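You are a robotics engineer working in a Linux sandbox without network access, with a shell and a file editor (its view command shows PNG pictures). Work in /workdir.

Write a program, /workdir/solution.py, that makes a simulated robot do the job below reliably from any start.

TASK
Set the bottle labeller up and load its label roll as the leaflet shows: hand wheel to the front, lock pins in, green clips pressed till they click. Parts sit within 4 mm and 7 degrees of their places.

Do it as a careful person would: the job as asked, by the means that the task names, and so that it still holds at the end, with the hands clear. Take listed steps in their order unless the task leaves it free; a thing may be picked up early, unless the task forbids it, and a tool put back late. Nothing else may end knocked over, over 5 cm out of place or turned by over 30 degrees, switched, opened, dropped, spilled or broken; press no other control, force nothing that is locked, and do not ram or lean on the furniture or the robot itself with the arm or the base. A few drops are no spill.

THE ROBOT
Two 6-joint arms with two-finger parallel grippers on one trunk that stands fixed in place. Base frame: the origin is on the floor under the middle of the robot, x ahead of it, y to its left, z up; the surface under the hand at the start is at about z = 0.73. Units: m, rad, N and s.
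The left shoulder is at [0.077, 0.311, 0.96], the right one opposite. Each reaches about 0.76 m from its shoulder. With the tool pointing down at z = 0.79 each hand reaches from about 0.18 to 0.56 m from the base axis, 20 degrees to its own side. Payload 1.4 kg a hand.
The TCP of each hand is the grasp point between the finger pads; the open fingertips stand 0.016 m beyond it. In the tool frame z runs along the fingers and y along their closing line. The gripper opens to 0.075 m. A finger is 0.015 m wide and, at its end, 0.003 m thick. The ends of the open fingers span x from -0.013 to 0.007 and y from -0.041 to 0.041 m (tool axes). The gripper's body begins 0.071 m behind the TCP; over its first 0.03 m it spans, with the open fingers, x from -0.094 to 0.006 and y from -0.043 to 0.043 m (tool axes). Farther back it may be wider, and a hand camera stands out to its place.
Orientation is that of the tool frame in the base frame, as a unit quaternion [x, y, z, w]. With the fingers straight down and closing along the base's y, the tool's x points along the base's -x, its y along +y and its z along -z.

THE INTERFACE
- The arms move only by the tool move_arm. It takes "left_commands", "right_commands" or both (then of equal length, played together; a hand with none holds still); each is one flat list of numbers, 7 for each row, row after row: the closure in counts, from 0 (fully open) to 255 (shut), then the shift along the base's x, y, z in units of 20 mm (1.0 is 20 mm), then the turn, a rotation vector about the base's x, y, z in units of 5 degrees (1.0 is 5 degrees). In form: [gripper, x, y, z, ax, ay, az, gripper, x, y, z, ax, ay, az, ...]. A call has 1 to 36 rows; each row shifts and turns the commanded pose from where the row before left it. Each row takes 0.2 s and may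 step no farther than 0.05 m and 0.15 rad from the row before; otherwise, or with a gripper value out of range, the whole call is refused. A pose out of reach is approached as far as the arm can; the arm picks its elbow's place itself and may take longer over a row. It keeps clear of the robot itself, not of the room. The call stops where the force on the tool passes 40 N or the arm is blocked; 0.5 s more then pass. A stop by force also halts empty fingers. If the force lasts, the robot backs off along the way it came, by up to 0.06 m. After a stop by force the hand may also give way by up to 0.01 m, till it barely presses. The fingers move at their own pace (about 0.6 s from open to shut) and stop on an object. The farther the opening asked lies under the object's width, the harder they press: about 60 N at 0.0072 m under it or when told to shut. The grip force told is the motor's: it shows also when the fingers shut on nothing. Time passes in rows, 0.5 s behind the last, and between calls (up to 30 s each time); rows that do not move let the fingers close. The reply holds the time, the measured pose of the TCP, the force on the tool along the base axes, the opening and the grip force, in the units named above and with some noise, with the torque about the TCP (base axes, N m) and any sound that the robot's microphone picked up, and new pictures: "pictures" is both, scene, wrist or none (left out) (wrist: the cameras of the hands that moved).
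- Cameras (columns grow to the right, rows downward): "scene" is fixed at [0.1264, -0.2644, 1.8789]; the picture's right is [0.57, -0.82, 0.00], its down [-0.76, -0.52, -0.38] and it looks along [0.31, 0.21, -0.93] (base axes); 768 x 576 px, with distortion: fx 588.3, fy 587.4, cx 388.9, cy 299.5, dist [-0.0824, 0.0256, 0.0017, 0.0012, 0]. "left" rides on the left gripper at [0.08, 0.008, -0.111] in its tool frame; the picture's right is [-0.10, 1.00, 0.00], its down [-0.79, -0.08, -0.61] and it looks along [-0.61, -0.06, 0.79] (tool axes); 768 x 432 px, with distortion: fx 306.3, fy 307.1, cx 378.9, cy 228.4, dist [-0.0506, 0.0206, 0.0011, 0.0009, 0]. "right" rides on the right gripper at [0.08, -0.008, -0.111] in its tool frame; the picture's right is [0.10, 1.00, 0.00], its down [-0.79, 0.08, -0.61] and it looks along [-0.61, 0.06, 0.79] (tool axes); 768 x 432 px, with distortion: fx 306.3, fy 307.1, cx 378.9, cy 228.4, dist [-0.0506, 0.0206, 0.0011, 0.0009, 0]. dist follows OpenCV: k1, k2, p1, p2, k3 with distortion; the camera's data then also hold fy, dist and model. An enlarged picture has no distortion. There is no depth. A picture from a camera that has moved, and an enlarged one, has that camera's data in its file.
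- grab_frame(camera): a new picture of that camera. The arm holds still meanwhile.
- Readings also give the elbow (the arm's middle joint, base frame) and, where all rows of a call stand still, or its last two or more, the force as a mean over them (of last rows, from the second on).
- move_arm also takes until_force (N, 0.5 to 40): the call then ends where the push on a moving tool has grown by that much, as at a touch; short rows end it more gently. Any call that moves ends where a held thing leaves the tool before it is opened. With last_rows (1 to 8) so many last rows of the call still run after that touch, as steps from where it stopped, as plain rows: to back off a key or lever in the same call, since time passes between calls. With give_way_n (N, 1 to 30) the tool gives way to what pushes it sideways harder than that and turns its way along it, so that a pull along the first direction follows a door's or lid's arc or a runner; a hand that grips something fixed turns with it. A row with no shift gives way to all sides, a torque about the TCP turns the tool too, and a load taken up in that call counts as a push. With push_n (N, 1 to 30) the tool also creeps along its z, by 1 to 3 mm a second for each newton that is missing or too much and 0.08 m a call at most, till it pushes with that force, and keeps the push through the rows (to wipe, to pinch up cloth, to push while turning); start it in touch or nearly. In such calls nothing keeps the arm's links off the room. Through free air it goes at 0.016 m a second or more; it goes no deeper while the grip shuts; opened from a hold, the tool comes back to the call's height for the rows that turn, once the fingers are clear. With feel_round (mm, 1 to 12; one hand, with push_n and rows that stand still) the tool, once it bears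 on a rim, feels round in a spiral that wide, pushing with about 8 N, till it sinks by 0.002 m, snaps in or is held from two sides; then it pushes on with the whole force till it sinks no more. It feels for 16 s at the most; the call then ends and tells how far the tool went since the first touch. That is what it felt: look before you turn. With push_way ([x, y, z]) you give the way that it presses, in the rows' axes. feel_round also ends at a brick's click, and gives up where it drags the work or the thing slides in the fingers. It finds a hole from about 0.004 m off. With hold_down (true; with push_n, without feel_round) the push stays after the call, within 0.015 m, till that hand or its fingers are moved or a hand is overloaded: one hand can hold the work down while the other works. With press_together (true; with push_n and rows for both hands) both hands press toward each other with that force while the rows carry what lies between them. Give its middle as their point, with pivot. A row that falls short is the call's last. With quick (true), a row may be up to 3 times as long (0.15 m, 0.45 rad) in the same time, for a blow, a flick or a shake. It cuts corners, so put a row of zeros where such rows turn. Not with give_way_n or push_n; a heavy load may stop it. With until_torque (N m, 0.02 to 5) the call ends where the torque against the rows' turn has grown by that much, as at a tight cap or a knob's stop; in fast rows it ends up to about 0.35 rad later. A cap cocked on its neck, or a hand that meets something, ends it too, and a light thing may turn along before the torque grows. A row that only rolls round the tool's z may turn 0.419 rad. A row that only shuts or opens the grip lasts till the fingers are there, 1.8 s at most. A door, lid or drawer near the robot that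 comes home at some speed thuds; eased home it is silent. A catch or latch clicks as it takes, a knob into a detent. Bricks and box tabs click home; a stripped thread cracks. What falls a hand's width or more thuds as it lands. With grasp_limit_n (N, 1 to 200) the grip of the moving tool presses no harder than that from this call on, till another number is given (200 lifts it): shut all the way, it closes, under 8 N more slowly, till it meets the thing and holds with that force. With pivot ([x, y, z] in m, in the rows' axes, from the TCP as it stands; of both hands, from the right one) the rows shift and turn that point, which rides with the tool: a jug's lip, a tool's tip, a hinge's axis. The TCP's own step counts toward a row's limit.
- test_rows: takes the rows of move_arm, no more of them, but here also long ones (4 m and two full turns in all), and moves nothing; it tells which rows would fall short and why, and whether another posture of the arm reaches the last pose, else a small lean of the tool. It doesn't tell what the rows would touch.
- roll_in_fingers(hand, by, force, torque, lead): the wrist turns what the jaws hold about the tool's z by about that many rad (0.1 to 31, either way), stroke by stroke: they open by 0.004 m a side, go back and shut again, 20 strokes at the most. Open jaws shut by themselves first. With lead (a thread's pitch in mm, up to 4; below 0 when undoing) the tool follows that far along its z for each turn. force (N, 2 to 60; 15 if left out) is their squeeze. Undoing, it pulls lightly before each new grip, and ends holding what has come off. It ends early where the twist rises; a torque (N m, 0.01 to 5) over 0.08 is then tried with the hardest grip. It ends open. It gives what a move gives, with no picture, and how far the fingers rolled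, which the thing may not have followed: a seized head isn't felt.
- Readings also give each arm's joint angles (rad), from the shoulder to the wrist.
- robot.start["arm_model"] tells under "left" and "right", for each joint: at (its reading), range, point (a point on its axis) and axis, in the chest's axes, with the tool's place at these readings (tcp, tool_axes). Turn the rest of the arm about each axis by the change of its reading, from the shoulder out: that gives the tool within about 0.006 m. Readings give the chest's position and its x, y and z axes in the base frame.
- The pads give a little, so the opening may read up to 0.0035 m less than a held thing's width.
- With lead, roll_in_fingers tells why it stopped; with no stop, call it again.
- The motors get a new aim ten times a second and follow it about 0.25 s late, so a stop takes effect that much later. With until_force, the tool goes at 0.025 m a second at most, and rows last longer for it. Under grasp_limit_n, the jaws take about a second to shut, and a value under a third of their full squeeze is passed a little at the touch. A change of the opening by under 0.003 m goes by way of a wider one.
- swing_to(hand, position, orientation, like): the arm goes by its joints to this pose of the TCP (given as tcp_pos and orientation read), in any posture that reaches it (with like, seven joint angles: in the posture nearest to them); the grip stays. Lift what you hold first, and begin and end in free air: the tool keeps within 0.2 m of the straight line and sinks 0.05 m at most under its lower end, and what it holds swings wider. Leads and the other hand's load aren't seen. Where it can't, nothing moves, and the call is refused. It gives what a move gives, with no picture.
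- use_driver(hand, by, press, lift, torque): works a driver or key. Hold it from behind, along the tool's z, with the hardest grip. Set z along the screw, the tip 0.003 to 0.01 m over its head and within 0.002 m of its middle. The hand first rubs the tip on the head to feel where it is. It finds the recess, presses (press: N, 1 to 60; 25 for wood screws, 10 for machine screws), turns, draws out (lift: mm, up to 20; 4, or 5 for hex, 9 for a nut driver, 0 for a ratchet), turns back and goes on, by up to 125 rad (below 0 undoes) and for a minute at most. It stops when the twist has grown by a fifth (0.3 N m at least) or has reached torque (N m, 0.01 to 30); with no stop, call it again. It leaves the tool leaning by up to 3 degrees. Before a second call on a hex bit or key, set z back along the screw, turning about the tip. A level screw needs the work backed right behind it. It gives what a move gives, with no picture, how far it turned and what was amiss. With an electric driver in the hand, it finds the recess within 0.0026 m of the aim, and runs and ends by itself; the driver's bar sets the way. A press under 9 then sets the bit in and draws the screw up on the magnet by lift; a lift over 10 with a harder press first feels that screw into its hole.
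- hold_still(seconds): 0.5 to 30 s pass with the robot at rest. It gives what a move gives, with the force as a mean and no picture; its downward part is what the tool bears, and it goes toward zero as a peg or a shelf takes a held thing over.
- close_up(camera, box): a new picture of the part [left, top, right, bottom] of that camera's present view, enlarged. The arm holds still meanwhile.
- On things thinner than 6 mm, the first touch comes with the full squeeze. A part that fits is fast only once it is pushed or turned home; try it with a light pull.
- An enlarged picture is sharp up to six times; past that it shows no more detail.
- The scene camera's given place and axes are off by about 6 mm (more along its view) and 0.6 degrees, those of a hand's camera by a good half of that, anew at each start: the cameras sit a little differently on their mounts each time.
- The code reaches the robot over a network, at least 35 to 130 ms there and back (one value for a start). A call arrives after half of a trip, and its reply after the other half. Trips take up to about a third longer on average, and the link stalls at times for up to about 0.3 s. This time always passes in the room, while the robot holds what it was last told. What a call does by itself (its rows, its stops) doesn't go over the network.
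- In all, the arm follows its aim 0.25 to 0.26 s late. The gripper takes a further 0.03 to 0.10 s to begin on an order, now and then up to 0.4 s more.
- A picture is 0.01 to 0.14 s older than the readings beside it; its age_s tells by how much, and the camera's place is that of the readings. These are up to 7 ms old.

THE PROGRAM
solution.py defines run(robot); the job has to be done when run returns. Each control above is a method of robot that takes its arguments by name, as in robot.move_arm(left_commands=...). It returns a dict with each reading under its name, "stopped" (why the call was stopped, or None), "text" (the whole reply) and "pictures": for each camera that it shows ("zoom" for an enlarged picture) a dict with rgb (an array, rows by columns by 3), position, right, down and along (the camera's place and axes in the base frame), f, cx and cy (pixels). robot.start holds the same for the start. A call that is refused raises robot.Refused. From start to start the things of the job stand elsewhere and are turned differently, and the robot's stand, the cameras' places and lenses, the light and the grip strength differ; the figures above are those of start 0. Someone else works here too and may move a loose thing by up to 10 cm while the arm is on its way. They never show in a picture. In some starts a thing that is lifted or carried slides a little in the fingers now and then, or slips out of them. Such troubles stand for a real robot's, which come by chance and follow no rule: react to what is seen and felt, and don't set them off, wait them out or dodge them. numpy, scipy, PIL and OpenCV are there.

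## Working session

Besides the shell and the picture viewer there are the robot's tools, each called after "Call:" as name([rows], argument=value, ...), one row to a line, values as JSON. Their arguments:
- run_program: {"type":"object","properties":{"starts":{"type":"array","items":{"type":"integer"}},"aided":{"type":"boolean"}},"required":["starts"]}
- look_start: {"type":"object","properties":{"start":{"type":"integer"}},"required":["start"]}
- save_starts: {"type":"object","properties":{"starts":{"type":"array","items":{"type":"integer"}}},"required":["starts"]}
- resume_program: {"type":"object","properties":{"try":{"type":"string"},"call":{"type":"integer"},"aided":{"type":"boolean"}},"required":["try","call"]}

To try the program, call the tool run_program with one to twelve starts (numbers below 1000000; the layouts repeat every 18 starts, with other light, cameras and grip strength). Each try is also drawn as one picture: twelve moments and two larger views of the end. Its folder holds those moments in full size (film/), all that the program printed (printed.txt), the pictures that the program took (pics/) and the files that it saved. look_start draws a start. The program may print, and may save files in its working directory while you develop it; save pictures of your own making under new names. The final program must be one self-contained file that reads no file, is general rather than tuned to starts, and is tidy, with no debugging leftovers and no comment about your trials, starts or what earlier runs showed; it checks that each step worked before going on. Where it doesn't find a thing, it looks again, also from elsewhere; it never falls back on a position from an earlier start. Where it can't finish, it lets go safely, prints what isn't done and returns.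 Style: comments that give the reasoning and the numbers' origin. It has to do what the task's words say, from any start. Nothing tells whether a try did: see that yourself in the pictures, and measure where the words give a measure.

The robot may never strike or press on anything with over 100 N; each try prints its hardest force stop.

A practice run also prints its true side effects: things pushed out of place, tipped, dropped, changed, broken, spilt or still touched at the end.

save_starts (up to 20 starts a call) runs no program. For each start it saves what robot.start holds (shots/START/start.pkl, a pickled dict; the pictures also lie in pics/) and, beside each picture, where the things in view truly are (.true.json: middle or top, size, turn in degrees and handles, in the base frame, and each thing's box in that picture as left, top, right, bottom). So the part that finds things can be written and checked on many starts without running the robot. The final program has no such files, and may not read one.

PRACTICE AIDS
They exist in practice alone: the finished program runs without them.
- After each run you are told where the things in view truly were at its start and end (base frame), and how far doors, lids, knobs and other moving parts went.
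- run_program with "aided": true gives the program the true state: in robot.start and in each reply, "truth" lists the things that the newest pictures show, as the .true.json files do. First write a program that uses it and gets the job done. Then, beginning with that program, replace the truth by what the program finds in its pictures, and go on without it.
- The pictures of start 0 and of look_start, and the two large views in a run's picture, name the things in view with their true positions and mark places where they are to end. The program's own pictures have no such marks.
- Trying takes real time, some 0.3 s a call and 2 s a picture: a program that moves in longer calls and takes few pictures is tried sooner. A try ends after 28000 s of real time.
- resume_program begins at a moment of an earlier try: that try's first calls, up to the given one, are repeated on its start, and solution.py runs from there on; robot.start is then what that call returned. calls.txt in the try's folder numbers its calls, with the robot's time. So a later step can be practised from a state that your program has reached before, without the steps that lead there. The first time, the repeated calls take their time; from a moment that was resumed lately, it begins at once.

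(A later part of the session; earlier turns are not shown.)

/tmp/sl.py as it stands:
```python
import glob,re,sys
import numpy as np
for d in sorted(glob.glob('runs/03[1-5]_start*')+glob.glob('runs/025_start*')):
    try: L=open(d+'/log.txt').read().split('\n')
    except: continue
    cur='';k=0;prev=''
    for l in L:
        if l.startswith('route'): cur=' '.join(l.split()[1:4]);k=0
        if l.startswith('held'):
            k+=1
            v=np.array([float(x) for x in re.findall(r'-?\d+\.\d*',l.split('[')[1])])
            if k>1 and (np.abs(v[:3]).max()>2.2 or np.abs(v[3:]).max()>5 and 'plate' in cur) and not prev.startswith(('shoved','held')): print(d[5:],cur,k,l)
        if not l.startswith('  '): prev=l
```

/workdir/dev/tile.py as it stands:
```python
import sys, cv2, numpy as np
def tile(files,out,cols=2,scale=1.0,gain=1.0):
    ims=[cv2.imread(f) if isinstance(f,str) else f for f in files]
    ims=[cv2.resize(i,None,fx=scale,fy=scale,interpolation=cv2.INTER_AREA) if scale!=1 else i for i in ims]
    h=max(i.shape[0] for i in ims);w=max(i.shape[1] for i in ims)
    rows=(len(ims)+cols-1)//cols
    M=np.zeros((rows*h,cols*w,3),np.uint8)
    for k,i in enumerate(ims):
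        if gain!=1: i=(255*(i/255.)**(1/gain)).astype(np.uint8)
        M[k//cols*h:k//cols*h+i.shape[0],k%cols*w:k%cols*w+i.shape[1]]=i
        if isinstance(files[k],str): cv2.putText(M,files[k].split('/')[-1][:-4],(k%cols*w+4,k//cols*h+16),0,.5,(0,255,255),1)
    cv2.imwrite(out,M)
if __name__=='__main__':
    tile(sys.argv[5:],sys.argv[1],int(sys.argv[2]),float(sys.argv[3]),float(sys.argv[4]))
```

View /tmp/t.png

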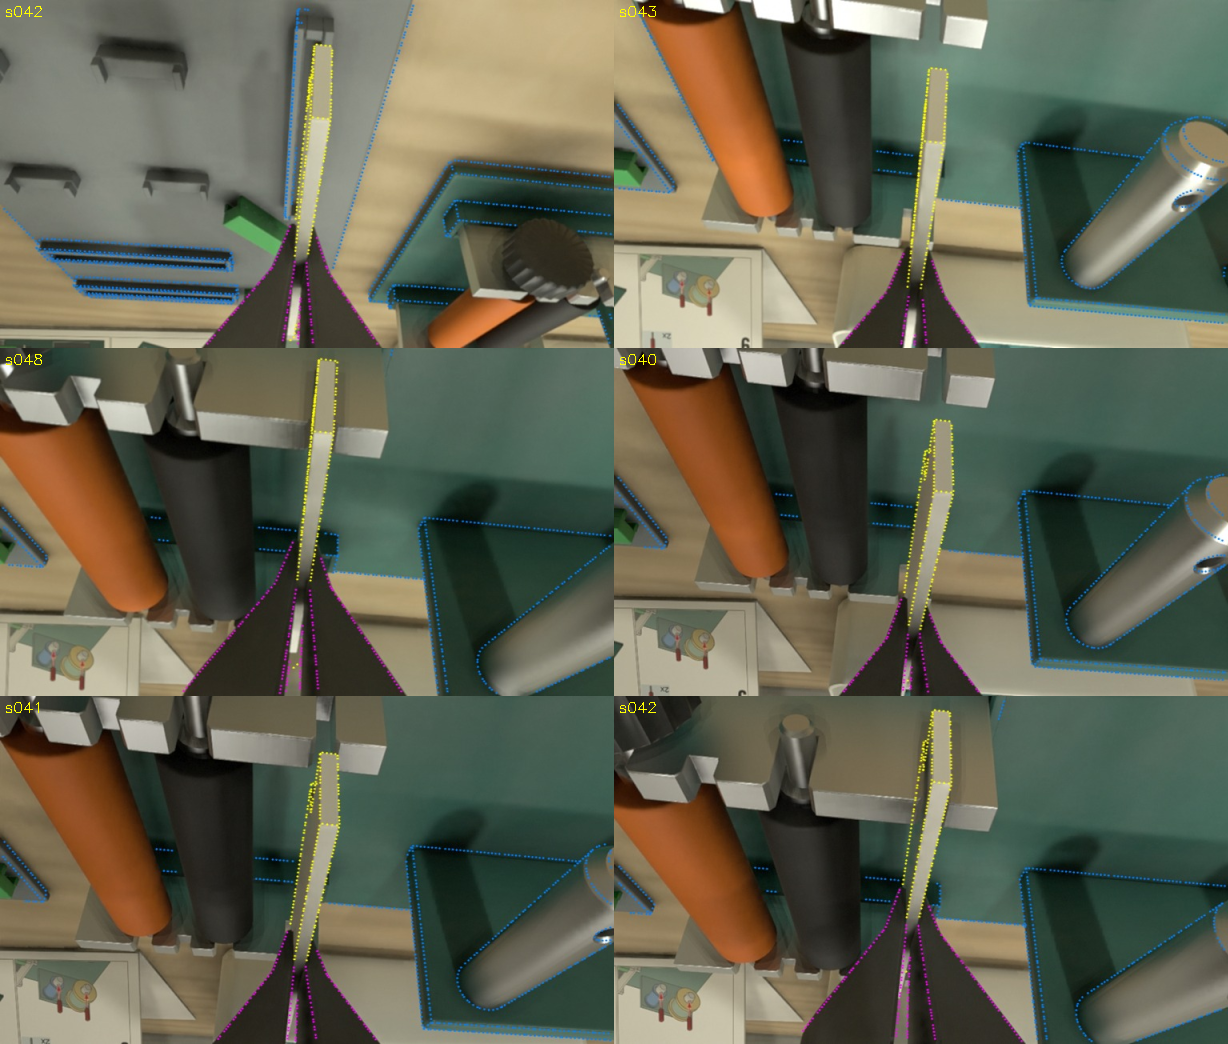

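```bash
cd /workdir; grep -H "MISHAP" runs/025_start*/log.txt runs/031_start*/log.txt | cut -c6-140 | sed 's/.log.txt:MISHAP//' | uniq -c | head -60; grep -n -B3 -A6 "held 0.92 470" runs/035_start113/log.txt | cut -c1-150; cat dev/ed.py dev/stat.py
```

```text
      1 025_start10 orange roller the orange roller slipped out of the fingers
      1 025_start10 front clip the green clip lies so that no hand can take it
      1 025_start14 spool the fingers missed the spool
      1 025_start14 spool the spool is not where it was
      6 025_start14 spool the spool was not found
      1 025_start17 label roll the label roll slipped out of the fingers
      1 025_start17 label roll the label roll was not found
      3 025_start17 label roll the label roll lies so that no hand can take it
      1 025_start17 label roll the label roll was not found
      1 025_start17 label roll the label roll lies so that no hand can take it
      1 025_start17 label roll the label roll was not found
      1 025_start2 front clip the green clip lies so that no hand can take it
      1 025_start4 rear clip the fingers missed the green clip
      1 025_start5 rear clip the green clip did not stay in its place
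      1 025_start5 right lock pin the lock pin did not stay in its place
      1 025_start9 peel plate the peel plate does not go in
      1 031_start100 rear clip the green clip lies so that it can't be taken for its place
      1 031_start100 front clip the green clip lies so that no hand can take it
      1 031_start100 inner disc the guide disc slipped out of the fingers
      1 031_start101 rear clip the green clip does not go in
      1 031_start102 label roll the label roll did not stay in its place
      1 031_start105 spool the spool is not where it was
      1 031_start107 label roll the label roll slipped out of the fingers
      1 031_start107 spool the spool did not stay in its place
      2 031_start107 spool the right arm was stopped on its way
      1 031_start107 spool the spool is not where it was
      6 031_start107 spool the spool was not found
      2 031_start109 rear clip the green clip does not go in
     10 031_start109 front clip the green clip lies so that no hand can take it
      1 031_start110 orange roller the fingers did not get round the orange roller
342-held 0.89 436 [-1.1  1.9 -1.3  5.  -0.8 -0. ]
343-  snap 44
344-== checkpoint t_peel_plate call 302 t 408.00 cpu 110 01:20:23
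345:held 0.92 470 [-7.4 -1.8  0.1 -5.2  0.1 -0.1]
346-bearings 0.70 1232 [-0.1 -0.3 -0.3  0.  -0.1  0.1]
347-  snap 45
348-   truth-est [-4.1 -1.5 -0.3] elbow 1.55
349-held 0.88 468 [-0.5  0.   0.4  0.1  0.2  0.1]
350-bearings 0.74 1085 [ 0.2 -0.5  0.1 -0.  -0.2 -0.1]
351-  snap 46
def sub(f,a,b):
    f='/workdir/'+f; s=open(f).read(); assert s.count(a)==1,(f,a,s.count(a)); open(f,'w').write(s.replace(a,b))
def between(f,a,b,new):
    """replace from marker a (inclusive) up to marker b (exclusive; None = end)"""
    f='/workdir/'+f; s=open(f).read(); assert s.count(a)==1,(f,a,s.count(a)); i=s.index(a); j=len(s) if b is None else s.index(b,i+len(a)); open(f,'w').write(s[:i]+new+s[j:])
import sys,glob,re,collections
rows=[]
for d in sorted(sum((glob.glob(f'/workdir/runs/{r}_start*') for r in sys.argv[1:]),[])):
    try: L=open(d+'/log.txt').read().split('\n')
    except OSError: continue
    out=[]; n=0; m=0
    for l in L:
        if l.startswith('seen '): n+=1
        if l.startswith('MISHAP'): m+=1
        if l.startswith('== checkpoint p_'): out.append('%d%s'%(n,'!'*min(m,3))); n=m=0
    print(d.split('/')[-1].ljust(14),' '.join(o.ljust(4) for o in out), '| left over',n,m if n or m else '')
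```

```bash
cd /workdir; sed -n 322,375p runs/035_start113/log.txt | cut -c1-150; python3 dev/tile.py /tmp/t.png 2 0.8 1 runs/035_start113/s04{2,3,4,5}.jpg
```

```text
  snap 41
FINAL orange roller [-1.1 -0.4 -0.4  0.  -0.3  0.1]
== checkpoint p_orange_roller call 287 t 388.90 cpu 106 01:19:57
make way peel plate green clip 0.08
route peel plate 0.00 right peel plate
plan 0.00 25.00
fingers 0.88 [-4.3 -0.8 -1. ]
bearings 0.83 1206 [-0.9  1.2 -0.4  0.1 -0.1 -0.4]
ways [102]
sight peel plate 0.90 342 score 101.80 seen 1.00 tint 1.00 1.00 [ 443.2 -363.2  756.3] [ 7.1  8.5  0.1  4.5 -0.  -0.1]
  snap 42
plan 0.07 25.00
fingers 0.90 [-4.2 -0.8 -1.3]
bearings 0.76 1320 [ 0.5  0.7 -1.1 -0.  -0.7 -0. ]
ways [109]
sight peel plate 0.91 350 score 109.00 seen 1.00 tint 1.00 1.00 [ 445.2 -362.1  756.7] [ 2.2  1.1  0.3  3.1 -0.1  0. ]
  snap 43
close in True [ 0.9 -0.8  0.8  0.1 -0.3  0.2]
close in True [ 0.3  0.4  0.5  0.1 -0.1  0.1]
gap 3.20 51.50
held 0.89 436 [-1.1  1.9 -1.3  5.  -0.8 -0. ]
  snap 44
== checkpoint t_peel_plate call 302 t 408.00 cpu 110 01:20:23
held 0.92 470 [-7.4 -1.8  0.1 -5.2  0.1 -0.1]
bearings 0.70 1232 [-0.1 -0.3 -0.3  0.  -0.1  0.1]
  snap 45
   truth-est [-4.1 -1.5 -0.3] elbow 1.55
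held 0.88 468 [-0.5  0.   0.4  0.1  0.2  0.1]
bearings 0.74 1085 [ 0.2 -0.5  0.1 -0.  -0.2 -0.1]
  snap 46
   truth-est [-3.8 -2.3 -0.8] elbow 1.57
line up [ 8.2 -0.8 46.3 -0.2 -5.7 -0.2]
held 0.93 471 [ 0.   0.   0.1  0.  -0.1  0. ]
bearings 0.70 1148 [ 1.9  1.  -1.2  0.1  0.6  0.4]
  snap 47
   truth-est [-6.5 -2.7 -0. ] elbow 1.57
line up [ 7.9  1.6 30.5  0.3 -3.9  0.4]
held 0.92 471 [-0.  -0.   0.1 -0.  -0.   0. ]
bearings 0.70 1135 [ 0.6 -1.3  0.1  0.2  0.2 -0.1]
  snap 48
   truth-est [-5.6 -2.8  0.3] elbow 1.57
line up [ 7.   0.7 32.2  0.2 -3.8  0. ]
engaged [ 4.5  0.6 23.7 -0.  -2.6  0.1]
shoved 16 4 -5 1.5 [-1.1  0.5 10.2  0.  -3.6  0.1]
shoved 6 4 -5 1.5 [-0.4 -1.6  3.3 -0.1 -3.5  0. ]
shoved 1 -7 -5 0.5 [-2.4  0.6  7.9  0.4 -6.2  0. ]
shoved 1 -7 -5 0.5 [-4.6  1.1  5.9  0.4 -5.6  0.2]
shoved 1 -7 -5 0.5 [-5.   0.5  5.5  0.2 -5.6  0.1]
shoved 1 -7 -5 0.5 [-5.3  0.1  5.1  0.2 -5.4  0.2]
shoved 0 0 0 1.5 [ 0.4 -0.9  0.1 -0.  -0.5 -0. ]
shoved -2 0 0 2.0 [ 0.5  0.6 -0.5  0.  -0.3  0.1]
held 0.90 378 [-0.3  0.   0.1  0.2  0.4  0.1]
bearings 0.76 968 [-2.5  0.1  0.9 -0.2 -0.7 -0.2]
  snap 49
```

View /tmp/t.png

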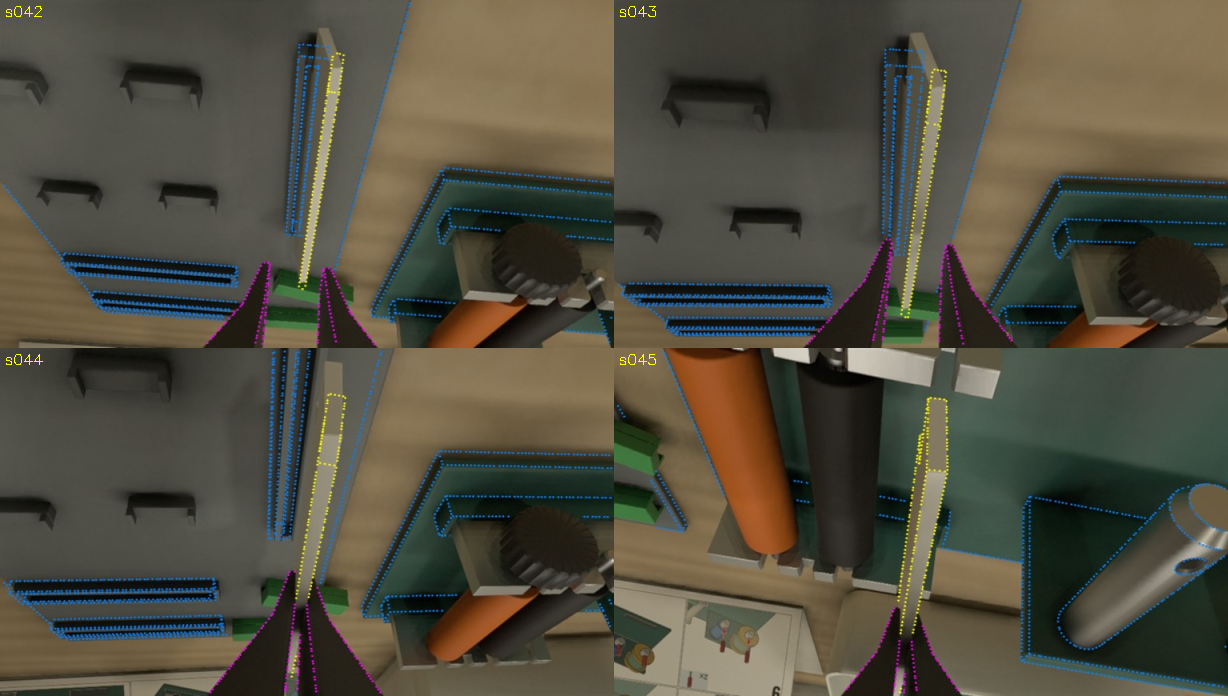

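```bash
cd /workdir; for d in runs/025_start* runs/031_start* runs/035_start*; do echo -n "$d " | cut -c6- | tr '\n' ' '; grep -A12 "^route peel" $d/log.txt | grep "^sight peel" | head -2 | awk -F'[' '{printf "[%s  ", $3}'; echo; done; grep -n "sight peel\|DROP\|MISHAP" runs/035_start113/log.txt | head -12 | cut -c1-160
```

```text
025_start10  [ 2.6 -0.3  0.1  0.8  0.1 -0. ]  [-0.7  0.4 -0.  -1.  -0.1 -0. ]  
025_start11  [ 0.7 -0.   0.1 -0.  -0.   0.1]  [-0.7  0.2  0.  -0.5 -0.1  0.1]  
025_start14  [ 0.5 -0.6  0.1  0.6 -0.1  0.2]  [-0.8  0.4  0.  -1.  -0.1 -0.3]  
025_start15  [-0.5  0.4  0.1  0.1 -0.1 -0. ]  [-0.1 -0.2  0.  -0.7 -0.2  0. ]  
025_start17  [ 0.  -0.3  0.2  0.9  0.   0.2]  [-0.5 -0.2  0.2 -1.1 -0.2 -0.1]  
025_start2  [ 0.3  0.   0.1  0.2 -0.1  0.1]  [-0.8  0.2  0.1 -0.6 -0.1 -0.1]  
025_start4  [ 0.7 -0.   0.2  0.8 -0.1  0.2]  [-0.6  0.3  0.1 -1.  -0.1 -0.1]  
025_start5  [ 1.9 -0.1  0.2  0.9 -0.   0.2]  [-0.7  0.1  0.1 -0.9 -0.1 -0.1]  
025_start6  [ 0.8  0.7  0.1  2.7 -0.   0.1]  [-0.2 -0.9  0.  -2.7 -0.1  0.1]  
025_start7  [ 1.1 -0.2  0.2  1.  -0.1  0.3]  [-1.   0.5  0.  -1.1 -0.1 -0.3]  
025_start8  [-0.1  0.3  0.2  0.1 -0.1  0.1]  [-0.5 -0.2  0.2 -0.2 -0.2  0.1]  
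025_start9  [-1.   0.2  0.1  0.1 -0.1 -0. ]  [ 0.2  0.   0.2  0.9 -0.   0.3]  
031_start100  [ 1.2 -1.3  0.1  0.9  0.1  0.6]  [-1.5  1.6 -0.  -1.1 -0.2 -0.6]  
031_start101  [-0.3  0.4  0.1  1.3 -0.   0. ]  [-0.5 -0.2  0.  -1.8 -0.1  0.1]  
031_start102  [-3.4 -0.4  0.2  1.5 -0.1  0.5]  [-1.   0.1  0.1 -1.7 -0.2 -0.2]  
031_start103  [-0.2  0.3  0.1  0.8  0.   0. ]  [-0.7 -0.3  0.2 -1.1 -0.2  0.2]  
031_start104  [-0.5 -0.4  0.1  0.  -0.1  0.2]  [-0.4  0.   0.1 -0.4 -0.1 -0. ]  
031_start105  [-0.4  0.4  0.1  0.8  0.   0.1]  [ 0.2  0.   0.  -1.2 -0.2 -0.1]  
031_start106  [ 1.1 -0.7  0.1  0.5 -0.1  0.3]  [-1.   0.3  0.1 -1.5 -0.1 -0.2]  
031_start107  [ 1.  -0.4  0.1  1.3  0.1  0.3]  [-0.5  0.   0.1 -1.4 -0.2 -0.2]  
031_start108  [-0.4  0.3  0.2  1.6 -0.   0.3]  [-0.3  0.   0.  -1.7 -0.1 -0.2]  
031_start109  [-0.2 -0.5  0.1  3.3 -0.2  0.7]  [-0.4  0.7  0.2 -3.5 -0.1 -0.5]  
031_start110  [-0.5  0.2  0.1  0.1 -0.1  0.1]  [-0.5  0.   0.1 -0.4 -0.2  0.1]  
031_start111  [-0.7  0.6  0.1  0.2 -0.1 -0. ]  [-0.1 -0.   0.1 -0.5 -0.1 -0. ]  
035_start112  [-0.9  0.7  0.2  1.3 -0.1  0.1]  [-0.5 -0.   0.  -1.6 -0.1 -0.3]  
035_start113  [ 7.1  8.5  0.1  4.5 -0.  -0.1]  [ 2.2  1.1  0.3  3.1 -0.1  0. ]  
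035_start114  [-0.1  0.3  0.1  0.6  0.   0.3]  [-0.3 -0.3 -0.  -1.  -0.1 -0.1]  
035_start115  [ 0.7 -0.4  0.1  0.4 -0.1  0.3]  [-0.8  0.5  0.2 -0.6 -0.2 -0.1]  
035_start116  [-0.4  0.3  0.3  1.5 -0.1  0.4]  [-0.3 -0.1  0.1 -1.4 -0.1 -0.2]  
035_start117  
035_start118  [ 2.2 -0.2 -0.1  0.1  0.   0. ]  [-1.1  1.   0.   1.2  0.2 -0. ]  
035_start119  
035_start120  
035_start121  [-0.6  0.9  0.2  2.6 -0.   0.2]  [-0.1 -0.8  0.1 -3.  -0.2 -0.2]  
035_start122  [-0.4 -0.2  0.1  0.  -0.1  0.1]  [-0.4 -0.3  0.1 -0.3 -0.1  0.1]  
035_start123  [ 1.1 -0.2  0.1  1.1  0.   0.3]  [-1.3  0.4  0.1 -1.4 -0.2 -0.2]  
58:DROPPING side plate at [ 527.7 -485.3  857.8]
59:MISHAP rear side plate the side plate slipped out of the fingers
185:MISHAP black roller the black roller is not where it was
258:DROPPING orange roller at [ 477.9 -406.5  855. ]
259:MISHAP orange roller the orange roller slipped out of the fingers
331:sight peel plate 0.90 342 score 101.80 seen 1.00 tint 1.00 1.00 [ 443.2 -363.2  756.3] [ 7.1  8.5  0.1  4.5 -0.  -0.1]
337:sight peel plate 0.91 350 score 109.00 seen 1.00 tint 1.00 1.00 [ 445.2 -362.1  756.7] [ 2.2  1.1  0.3  3.1 -0.1  0. ]
381:sight peel plate 0.99 391 score 152.40 seen 0.80 tint 0.79 0.79 [ 524.  -173.4  780.6] [-0.6 -0.4  0.1 -0.  -0.1 -0.1]
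406:DROPPING green clip at [ 576.5 -228.6  865.1]
407:MISHAP rear clip the green clip slipped out of the fingers
500:MISHAP front clip the green clip was not found
517:MISHAP front clip the green clip was not found
```

```bash
cd /workdir; cp -r src dev/src_ctx7; cat src/20_shape.py; cat dev/res.py dev/r.sh dev/drop.py; awk 'length>120' src/*.py | wc -l
```

```text
# ---------------------------------------------------------------------------------------------
# Shapes: the edges that a camera sees of a thing, and convex solids that hide and obstruct
# ---------------------------------------------------------------------------------------------

class Shape:
    """Built in millimetres, stored in metres."""
    STEP = 1.0      # mm between edge samples

    def __init__(self):
        self.edges = np.zeros((0, 13))      # point, tangent, both face normals, colour
        self.mantles = np.zeros((0, 9))     # point on the axis, axis, radius, slope, colour
        self.solids = []                    # planes (normal, offset), centre, bounding radius
        self.corners = np.zeros((0, 3))

    def _add(self, points, tangent, normal1, normal2, colour):
        columns = [np.broadcast_to(c, points.shape) for c in (tangent, normal1, normal2)]
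        rows = np.column_stack([points * MM, *columns, np.full(len(points), colour)])
        self.edges = np.vstack([self.edges, rows])

    def _fractions(self, length):
        count = max(int(length / self.STEP + 0.37), 1)
        return (np.arange(count)[:, None] + 0.5) / count

    def line(self, a, b, normal1, normal2, colour=0):
        a, b = np.array(a, float), np.array(b, float)
        points = a + (b - a) * self._fractions(np.linalg.norm(b - a))
        self._add(points, unit(b - a), normal1, normal2, colour)
        return self

    def solid(self, corners):
        corners = np.array(corners, float) * MM
        planes = np.unique(ConvexHull(corners).equations.round(7), axis=0)
        centre = (corners.min(0) + corners.max(0)) / 2
        self.solids.append((planes, centre, np.linalg.norm(corners - centre, axis=1).max()))
        self.corners = np.vstack([self.corners, corners])
        self.half = np.ptp(self.corners, axis=0) / 2
        self.middle = self.corners.min(0) + self.half
        return self

    def block(self, *spans):
        return self.solid([(x, y, z) for x in spans[0] for y in spans[1] for z in spans[2]])

    def prism(self, outline, axis, span, colour=0, hollow=False):
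        """The edges of an anticlockwise outline, in the two axes after `axis`, drawn out over span."""
        u, v, w = np.roll(np.eye(3), -axis - 1, axis=0)
        corners = np.array([a * u + b * v for a, b in outline])
        following = np.roll(corners, -1, axis=0)
        normals = unit(np.cross(following - corners, w)) * (-1 if hollow else 1)
        for a, b, normal, before in zip(corners, following, normals, np.roll(normals, 1, axis=0)):
            self.line(a + span[0] * w, b + span[0] * w, normal, w if hollow else -w, colour)
            self.line(a + span[1] * w, b + span[1] * w, normal, w, colour)
            self.line(a + span[0] * w, a + span[1] * w, normal, before, colour)
        return self

    def box(self, x, y, z, colour=0):
        self.prism([(x[0], y[0]), (x[1], y[0]), (x[1], y[1]), (x[0], y[1])], 2, z, colour)
        return self.block(x, y, z)

    def socket(self, centre, inner, wall, z, colour=0):
        """A rectangular frame that stands on a plate."""
        def outline(half):
            return np.array(centre) + half * np.array([(-1, -1), (1, -1), (1, 1), (-1, 1)])
        inside, outside = outline(np.array(inner) / 2), outline(np.array(inner) / 2 + wall)
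        self.prism(outside, 2, z, colour).prism(inside, 2, z, colour, hollow=True)
        for k in (0, 2):
            self.block((outside[k, 0], inside[k, 0]), outside[::2, 1], z)
            self.block(outside[::2, 0], (outside[k, 1], inside[k, 1]), z)
        return self

    def ring(self, centre, axis, radius, slant1, slant2, colour=0):
        """A circular edge; the slants are its faces' normals as (axial, radial)."""
        u, v, w = np.roll(np.eye(3), -axis - 1, axis=0)
        phi = 2 * np.pi * self._fractions(2 * np.pi * radius)
        out = np.cos(phi) * u + np.sin(phi) * v
        self._add(centre + radius * out, np.cross(w, out), slant1[0] * w + slant1[1] * out,
                  slant2[0] * w + slant2[1] * out, colour)
        return self

    def lathe(self, profile, centre=(0, 0, 0), axis=0, colour=0):
        """A turned body from its profile of (position along the axis, radius)."""
        u, v, w = np.roll(np.eye(3), -axis - 1, axis=0)
        profile = np.array([(profile[0][0], 0), *profile, (profile[-1][0], 0)], float)
        slants = unit(np.diff(profile, axis=0))[:, ::-1] * (-1, 1)
        for (at, radius), before, after in zip(profile[1:-1], slants, slants[1:]):
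            self.ring(centre + at * w, axis, radius, before, after, colour)
        phi = np.arange(16)[:, None] * np.pi / 8
        for a, b in zip(profile[1:-1], profile[2:-1]):
            if b[0] > a[0]:
                at, radius = (a + (b - a) * self._fractions(b[0] - a[0])).T
                rest = np.tile([(b[1] - a[1]) / (b[0] - a[0]), colour], (len(at), 1))
                rows = [(centre + at[:, None] * w) * MM, np.tile(w, (len(at), 1)), radius * MM, rest]
                self.mantles = np.vstack([self.mantles, np.column_stack(rows)])
                self.solid(np.vstack([centre + s * w + r * (np.cos(phi) * u + np.sin(phi) * v)
                                      for s, r in (a, b)]))
        return self

    def samples(self, eye):
        """Edge samples as seen from the eye: point, tangent, outward direction where the edge is an
        outline (else zero), colour, and whether any of its faces is turned to the eye."""
        point, tangent, n1, n2 = np.split(self.edges[:, :12], 4, axis=1)
        front1, front2 = (((eye - point) * n).sum(1) > 0 for n in (n1, n2))
        parts = [(point, tangent, unit(n1 + n2) * (front1 != front2)[:, None], self.edges[:, 12],
                  front1 | front2)]
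        middle, axis, (radius, slope, colour) = self.mantles[:, :3], self.mantles[:, 3:6], self.mantles[:, 6:].T
        along = ((eye - middle) * axis).sum(1)
        across = eye - middle - along[:, None] * axis
        cos = (radius + slope * along) / np.maximum(np.linalg.norm(across, axis=1), 1e-9)
        sin = np.sqrt(np.maximum(1 - cos ** 2, 0))
        for side in (-1, 1):
            out = cos[:, None] * unit(across) + side * sin[:, None] * np.cross(axis, unit(across))
            parts.append((middle + radius[:, None] * out, unit(axis + slope[:, None] * out), out, colour,
                          np.abs(cos) < 1))
        return [np.concatenate(column) for column in zip(*parts)]

    def hides(self, points, eye, margin):
        """Which points lie behind the solids, grown by the margin?"""
        hidden = np.zeros(len(points), bool)
        ray = points - eye
        length2 = (ray * ray).sum(1)
        for planes, centre, radius in self.solids:
            nearest = np.clip(ray @ (centre - eye) / length2, 0, 1)[:, None] * ray + eye - centre
            near = np.flatnonzero(((nearest * nearest).sum(1) < (radius + abs(margin)) ** 2) & ~hidden)
            if len(near):
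                start = planes[:, :3] @ eye + planes[:, 3] - margin
                rate = ray[near] @ planes[:, :3].T + 1e-12
                cross = -start / rate
                enter = np.where(rate < 0, cross, 0).max(1)
                hidden[near] = np.maximum(enter, 0) < np.minimum(np.where(rate > 0, cross, 1).min(1), 1)
        return hidden

    @cached_property
    def filling(self):
        """Points spread through the solids."""
        points = self.middle + self.half * np.random.default_rng(0).uniform(-1, 1, (600, 3))
        return points[self.distance(points) < -0.5 * MM]

    def distance(self, points):
        """How far each point is from the solids; near corners a little less than the truth."""
        return reduce(np.minimum, ((planes[:, :3] @ points.T + planes[:, 3:]).max(0) for planes, _, _ in self.solids))


# resume: RES=(run, call, first step, last step)
def resume(robot,run,call,first,last):
    j=restore(run,call,robot); b=j.bench; S=seats(b.base.T); b.seat=S[first]
    for h in j.hands: h.snapped=False
    h=j.busy
    if h.held:
        th=h.held
        def go():
            if h.held is th: Fitting(h,S[first]).run(); confirm(h,th,S[first]); return True
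            return j.fill(S[first])
        j.attempt(S[first].name,go); checkpoint('p_'+S[first].name,j); first+=1
    global seats_all
    for k in range(first,last+1):
        b.seat=S[k]
        for h in j.hands: h.snapped=False
        j.attempt('way',lambda:j.make_way(S[k],S[k+1:]))
        if not j.attempt(S[k].name,lambda:j.fill(S[k])): print('FAILED',S[k].name); break
        checkpoint('p_'+S[k].name,j)
RES={101:('031_start101',387,5,6),105:('031_start105',359,5,6),107:('031_start107',637,9,9)}
#!/bin/bash
# r.sh run call first last [extra dev file]
cd /workdir; printf '@guarded\ndef run(robot): resume(robot,"%s",%s,%s,%s)\n' $1 $2 $3 $4 > /tmp/r.py; ./build.sh dev/aid.py dev/res.py $5 /tmp/r.py
DROPS={}
_follow=Hand.follow; _run=Fitting.run; _look=Fitting.look
def drop(self):
    kind=self.held.kind; note('DROPPING',kind.name,'at',self.T[:3,3]/MM); c=self.closure
    self.closure=self.closure_for(kind.width+10*MM); Arm.play(self,[self.aim]*4); self.closure=c; Arm.play(self,[self.aim]*3)
    self.dropped=kind
    self.play([self.aim])
    note('NOT DROPPED')
def follow(self,postures):
    cut=getattr(self,'cut',None)
    if cut is not None and cut<=1 and self.held:
        self.cut=None; n=max(int(cut*len(postures)),1); _follow(self,postures[:n]); drop(self); return _follow(self,postures[n-1:])
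    return _follow(self,postures)
def look(self,doubt):
    _look(self,doubt); h=self.hand
    if getattr(h,'cut',None) is not None and h.cut>1:
        h.cut-=1
        if h.cut<=1: h.cut=None; drop(h)
def frun(self):
    if self.seat.name in DROPS: self.hand.cut=DROPS.pop(self.seat.name)
    return _run(self)
Hand.follow=follow; Fitting.run=frun; Fitting.look=look
_search=Job.search
def search(self,kinds):
    _search(self,kinds)
    if len(kinds)==1:
        r=self.busy.robot.grab_frame(camera='scene')
        note('TRUTH',[(t['centre'],t['yaw'],t.get('tilt')) for t in r.get('truth',[]) if NAMES.get(t['name']) is kinds[0]])
Job.search=search
def assemble(self,first):
    steps=seats(self.bench.base.T); rng=np.random.default_rng(start_no()+SEED)
    for k in PICK(start_no()): DROPS[steps[k].name]=rng.uniform(.05,1) if rng.uniform()<.6 else rng.choice([2,3,4])
    skip=set()
    for k,seat in enumerate(steps[first:],first):
        if k in skip: continue
        self.bench.seat=seat
        for h in self.hands: h.snapped=False
        self.attempt('making way', lambda: self.make_way(seat, steps[k + 1:]))
        if not self.attempt(seat.name,lambda: self.fill(seat)):
            note('FAILED',seat.name); print('FAILED',seat.name); self.attempt('leaving',self.leave)
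            if k<2: skip|={2,3,4,5,6}
            if k==7: skip|={8,10}
        checkpoint('p_'+seat.name,self)
        if not DROPS: break
Job.assemble=assemble; Job.TRIES=5
SEED=0
PICK=lambda s:[(1,4,5,7,11),(2,6,8,9),(0,3,5,9,10)][s%3]
@guarded
def run(robot):
    Job(Counted(robot)).run()
19
```

```bash
cd /workdir; sed -i 's/if k>1 and/if k==1 and/' /tmp/sl.py; python3 /tmp/sl.py | cut -c1-130 | head -50
```

```text
025_start10 black roller 0.02 1 held 0.90 572 [2.6 0.1 0.2 0.  0.  0.2]
025_start17 orange roller 0.02 1 held 0.83 591 [ 2.4  0.2 -0.  -0.  -0.1  0. ]
025_start5 right lock pin 1 held 0.83 166 [ 3.9 -0.3 -0.8  0.7 -2.6 -0.1]
031_start100 black roller 0.02 1 held 0.92 549 [ 2.5  0.2 -0.7  0.  -0.4  0.2]
031_start104 inner disc 2.81 1 held 0.99 443 [-2.6  0.   0.5 -0.1  2.4  0.5]
031_start105 left lock pin 1 held 0.88 170 [ 2.8 -0.1 -0.   0.  -1.4 -0. ]
031_start107 rear side plate 1 held 0.88 1176 [-0.4 -0.3 -4.2 -0.9 -0.6 -0.3]
031_start109 black roller 0.06 1 held 0.90 564 [ 3.7  0.2 -0.5  0.   0.2  0. ]
035_start112 spool 0.02 left 1 held 0.94 681 [-2.4 -0.1  1.1 -0.   0.4  0.1]
035_start113 black roller 0.02 1 held 0.89 554 [ 2.4  0.2 -0.2  0.  -0.1 -0.7]
035_start114 peel plate 0.24 1 held 0.76 458 [ 0.8  0.2  0.2 -5.6 -0.1  0.3]
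035_start114 rear clip 0.30 1 held 0.98 460 [ 3.9  0.1 -4.3  0.2  1.4 -0.6]
035_start114 spool 2.27 left 1 held 0.96 677 [-2.4 -0.1 -1.8  0.  -0.6  0.1]
035_start114 left lock pin 1 held 0.92 190 [ 3.2 -0.  -3.9  0.4 -2.6 -0.1]
035_start115 black roller 0.05 1 held 0.90 556 [ 3.7  0.3 -1.7  0.   0.   0.1]
035_start116 front side plate 1 held 0.89 929 [ 4.9 -0.1 -0.4  0.2  7.2  0. ]
035_start117 label roll 0.02 1 held 0.98 754 [-0.3 -0.  -3.4 -0.   4.1  0.3]
035_start117 spool 2.11 left 1 held 0.98 461 [-2.3  0.1  0.9  0.  -1.2  0.4]
035_start117 outer disc 7.34 1 held 1.00 430 [ 2.9  0.   2.4  0.  -0.4 -1.3]
035_start118 spool 1.67 left 1 held 0.99 568 [-1.7 -0.1 -3.4  0.  -0.7  0.3]
035_start119 outer disc 3.05 1 held 0.99 435 [ 3.1 -0.1  0.   0.   0.4 -0.5]
035_start120 right lock pin 1 held 0.87 173 [-2.7 -0.2 -1.4  0.1  0.5  0. ]
035_start121 label roll 0.02 1 held 0.98 755 [ 1.3 -0.3 -2.3  0.  -0.2 -0.5]
035_start122 black roller 0.02 1 held 0.89 549 [-2.9  0.1  1.7  0.   0.9  0.1]
035_start122 black roller 0.02 1 held 0.88 524 [-2.3  0.1  1.9  0.   0.9 -0. ]
```

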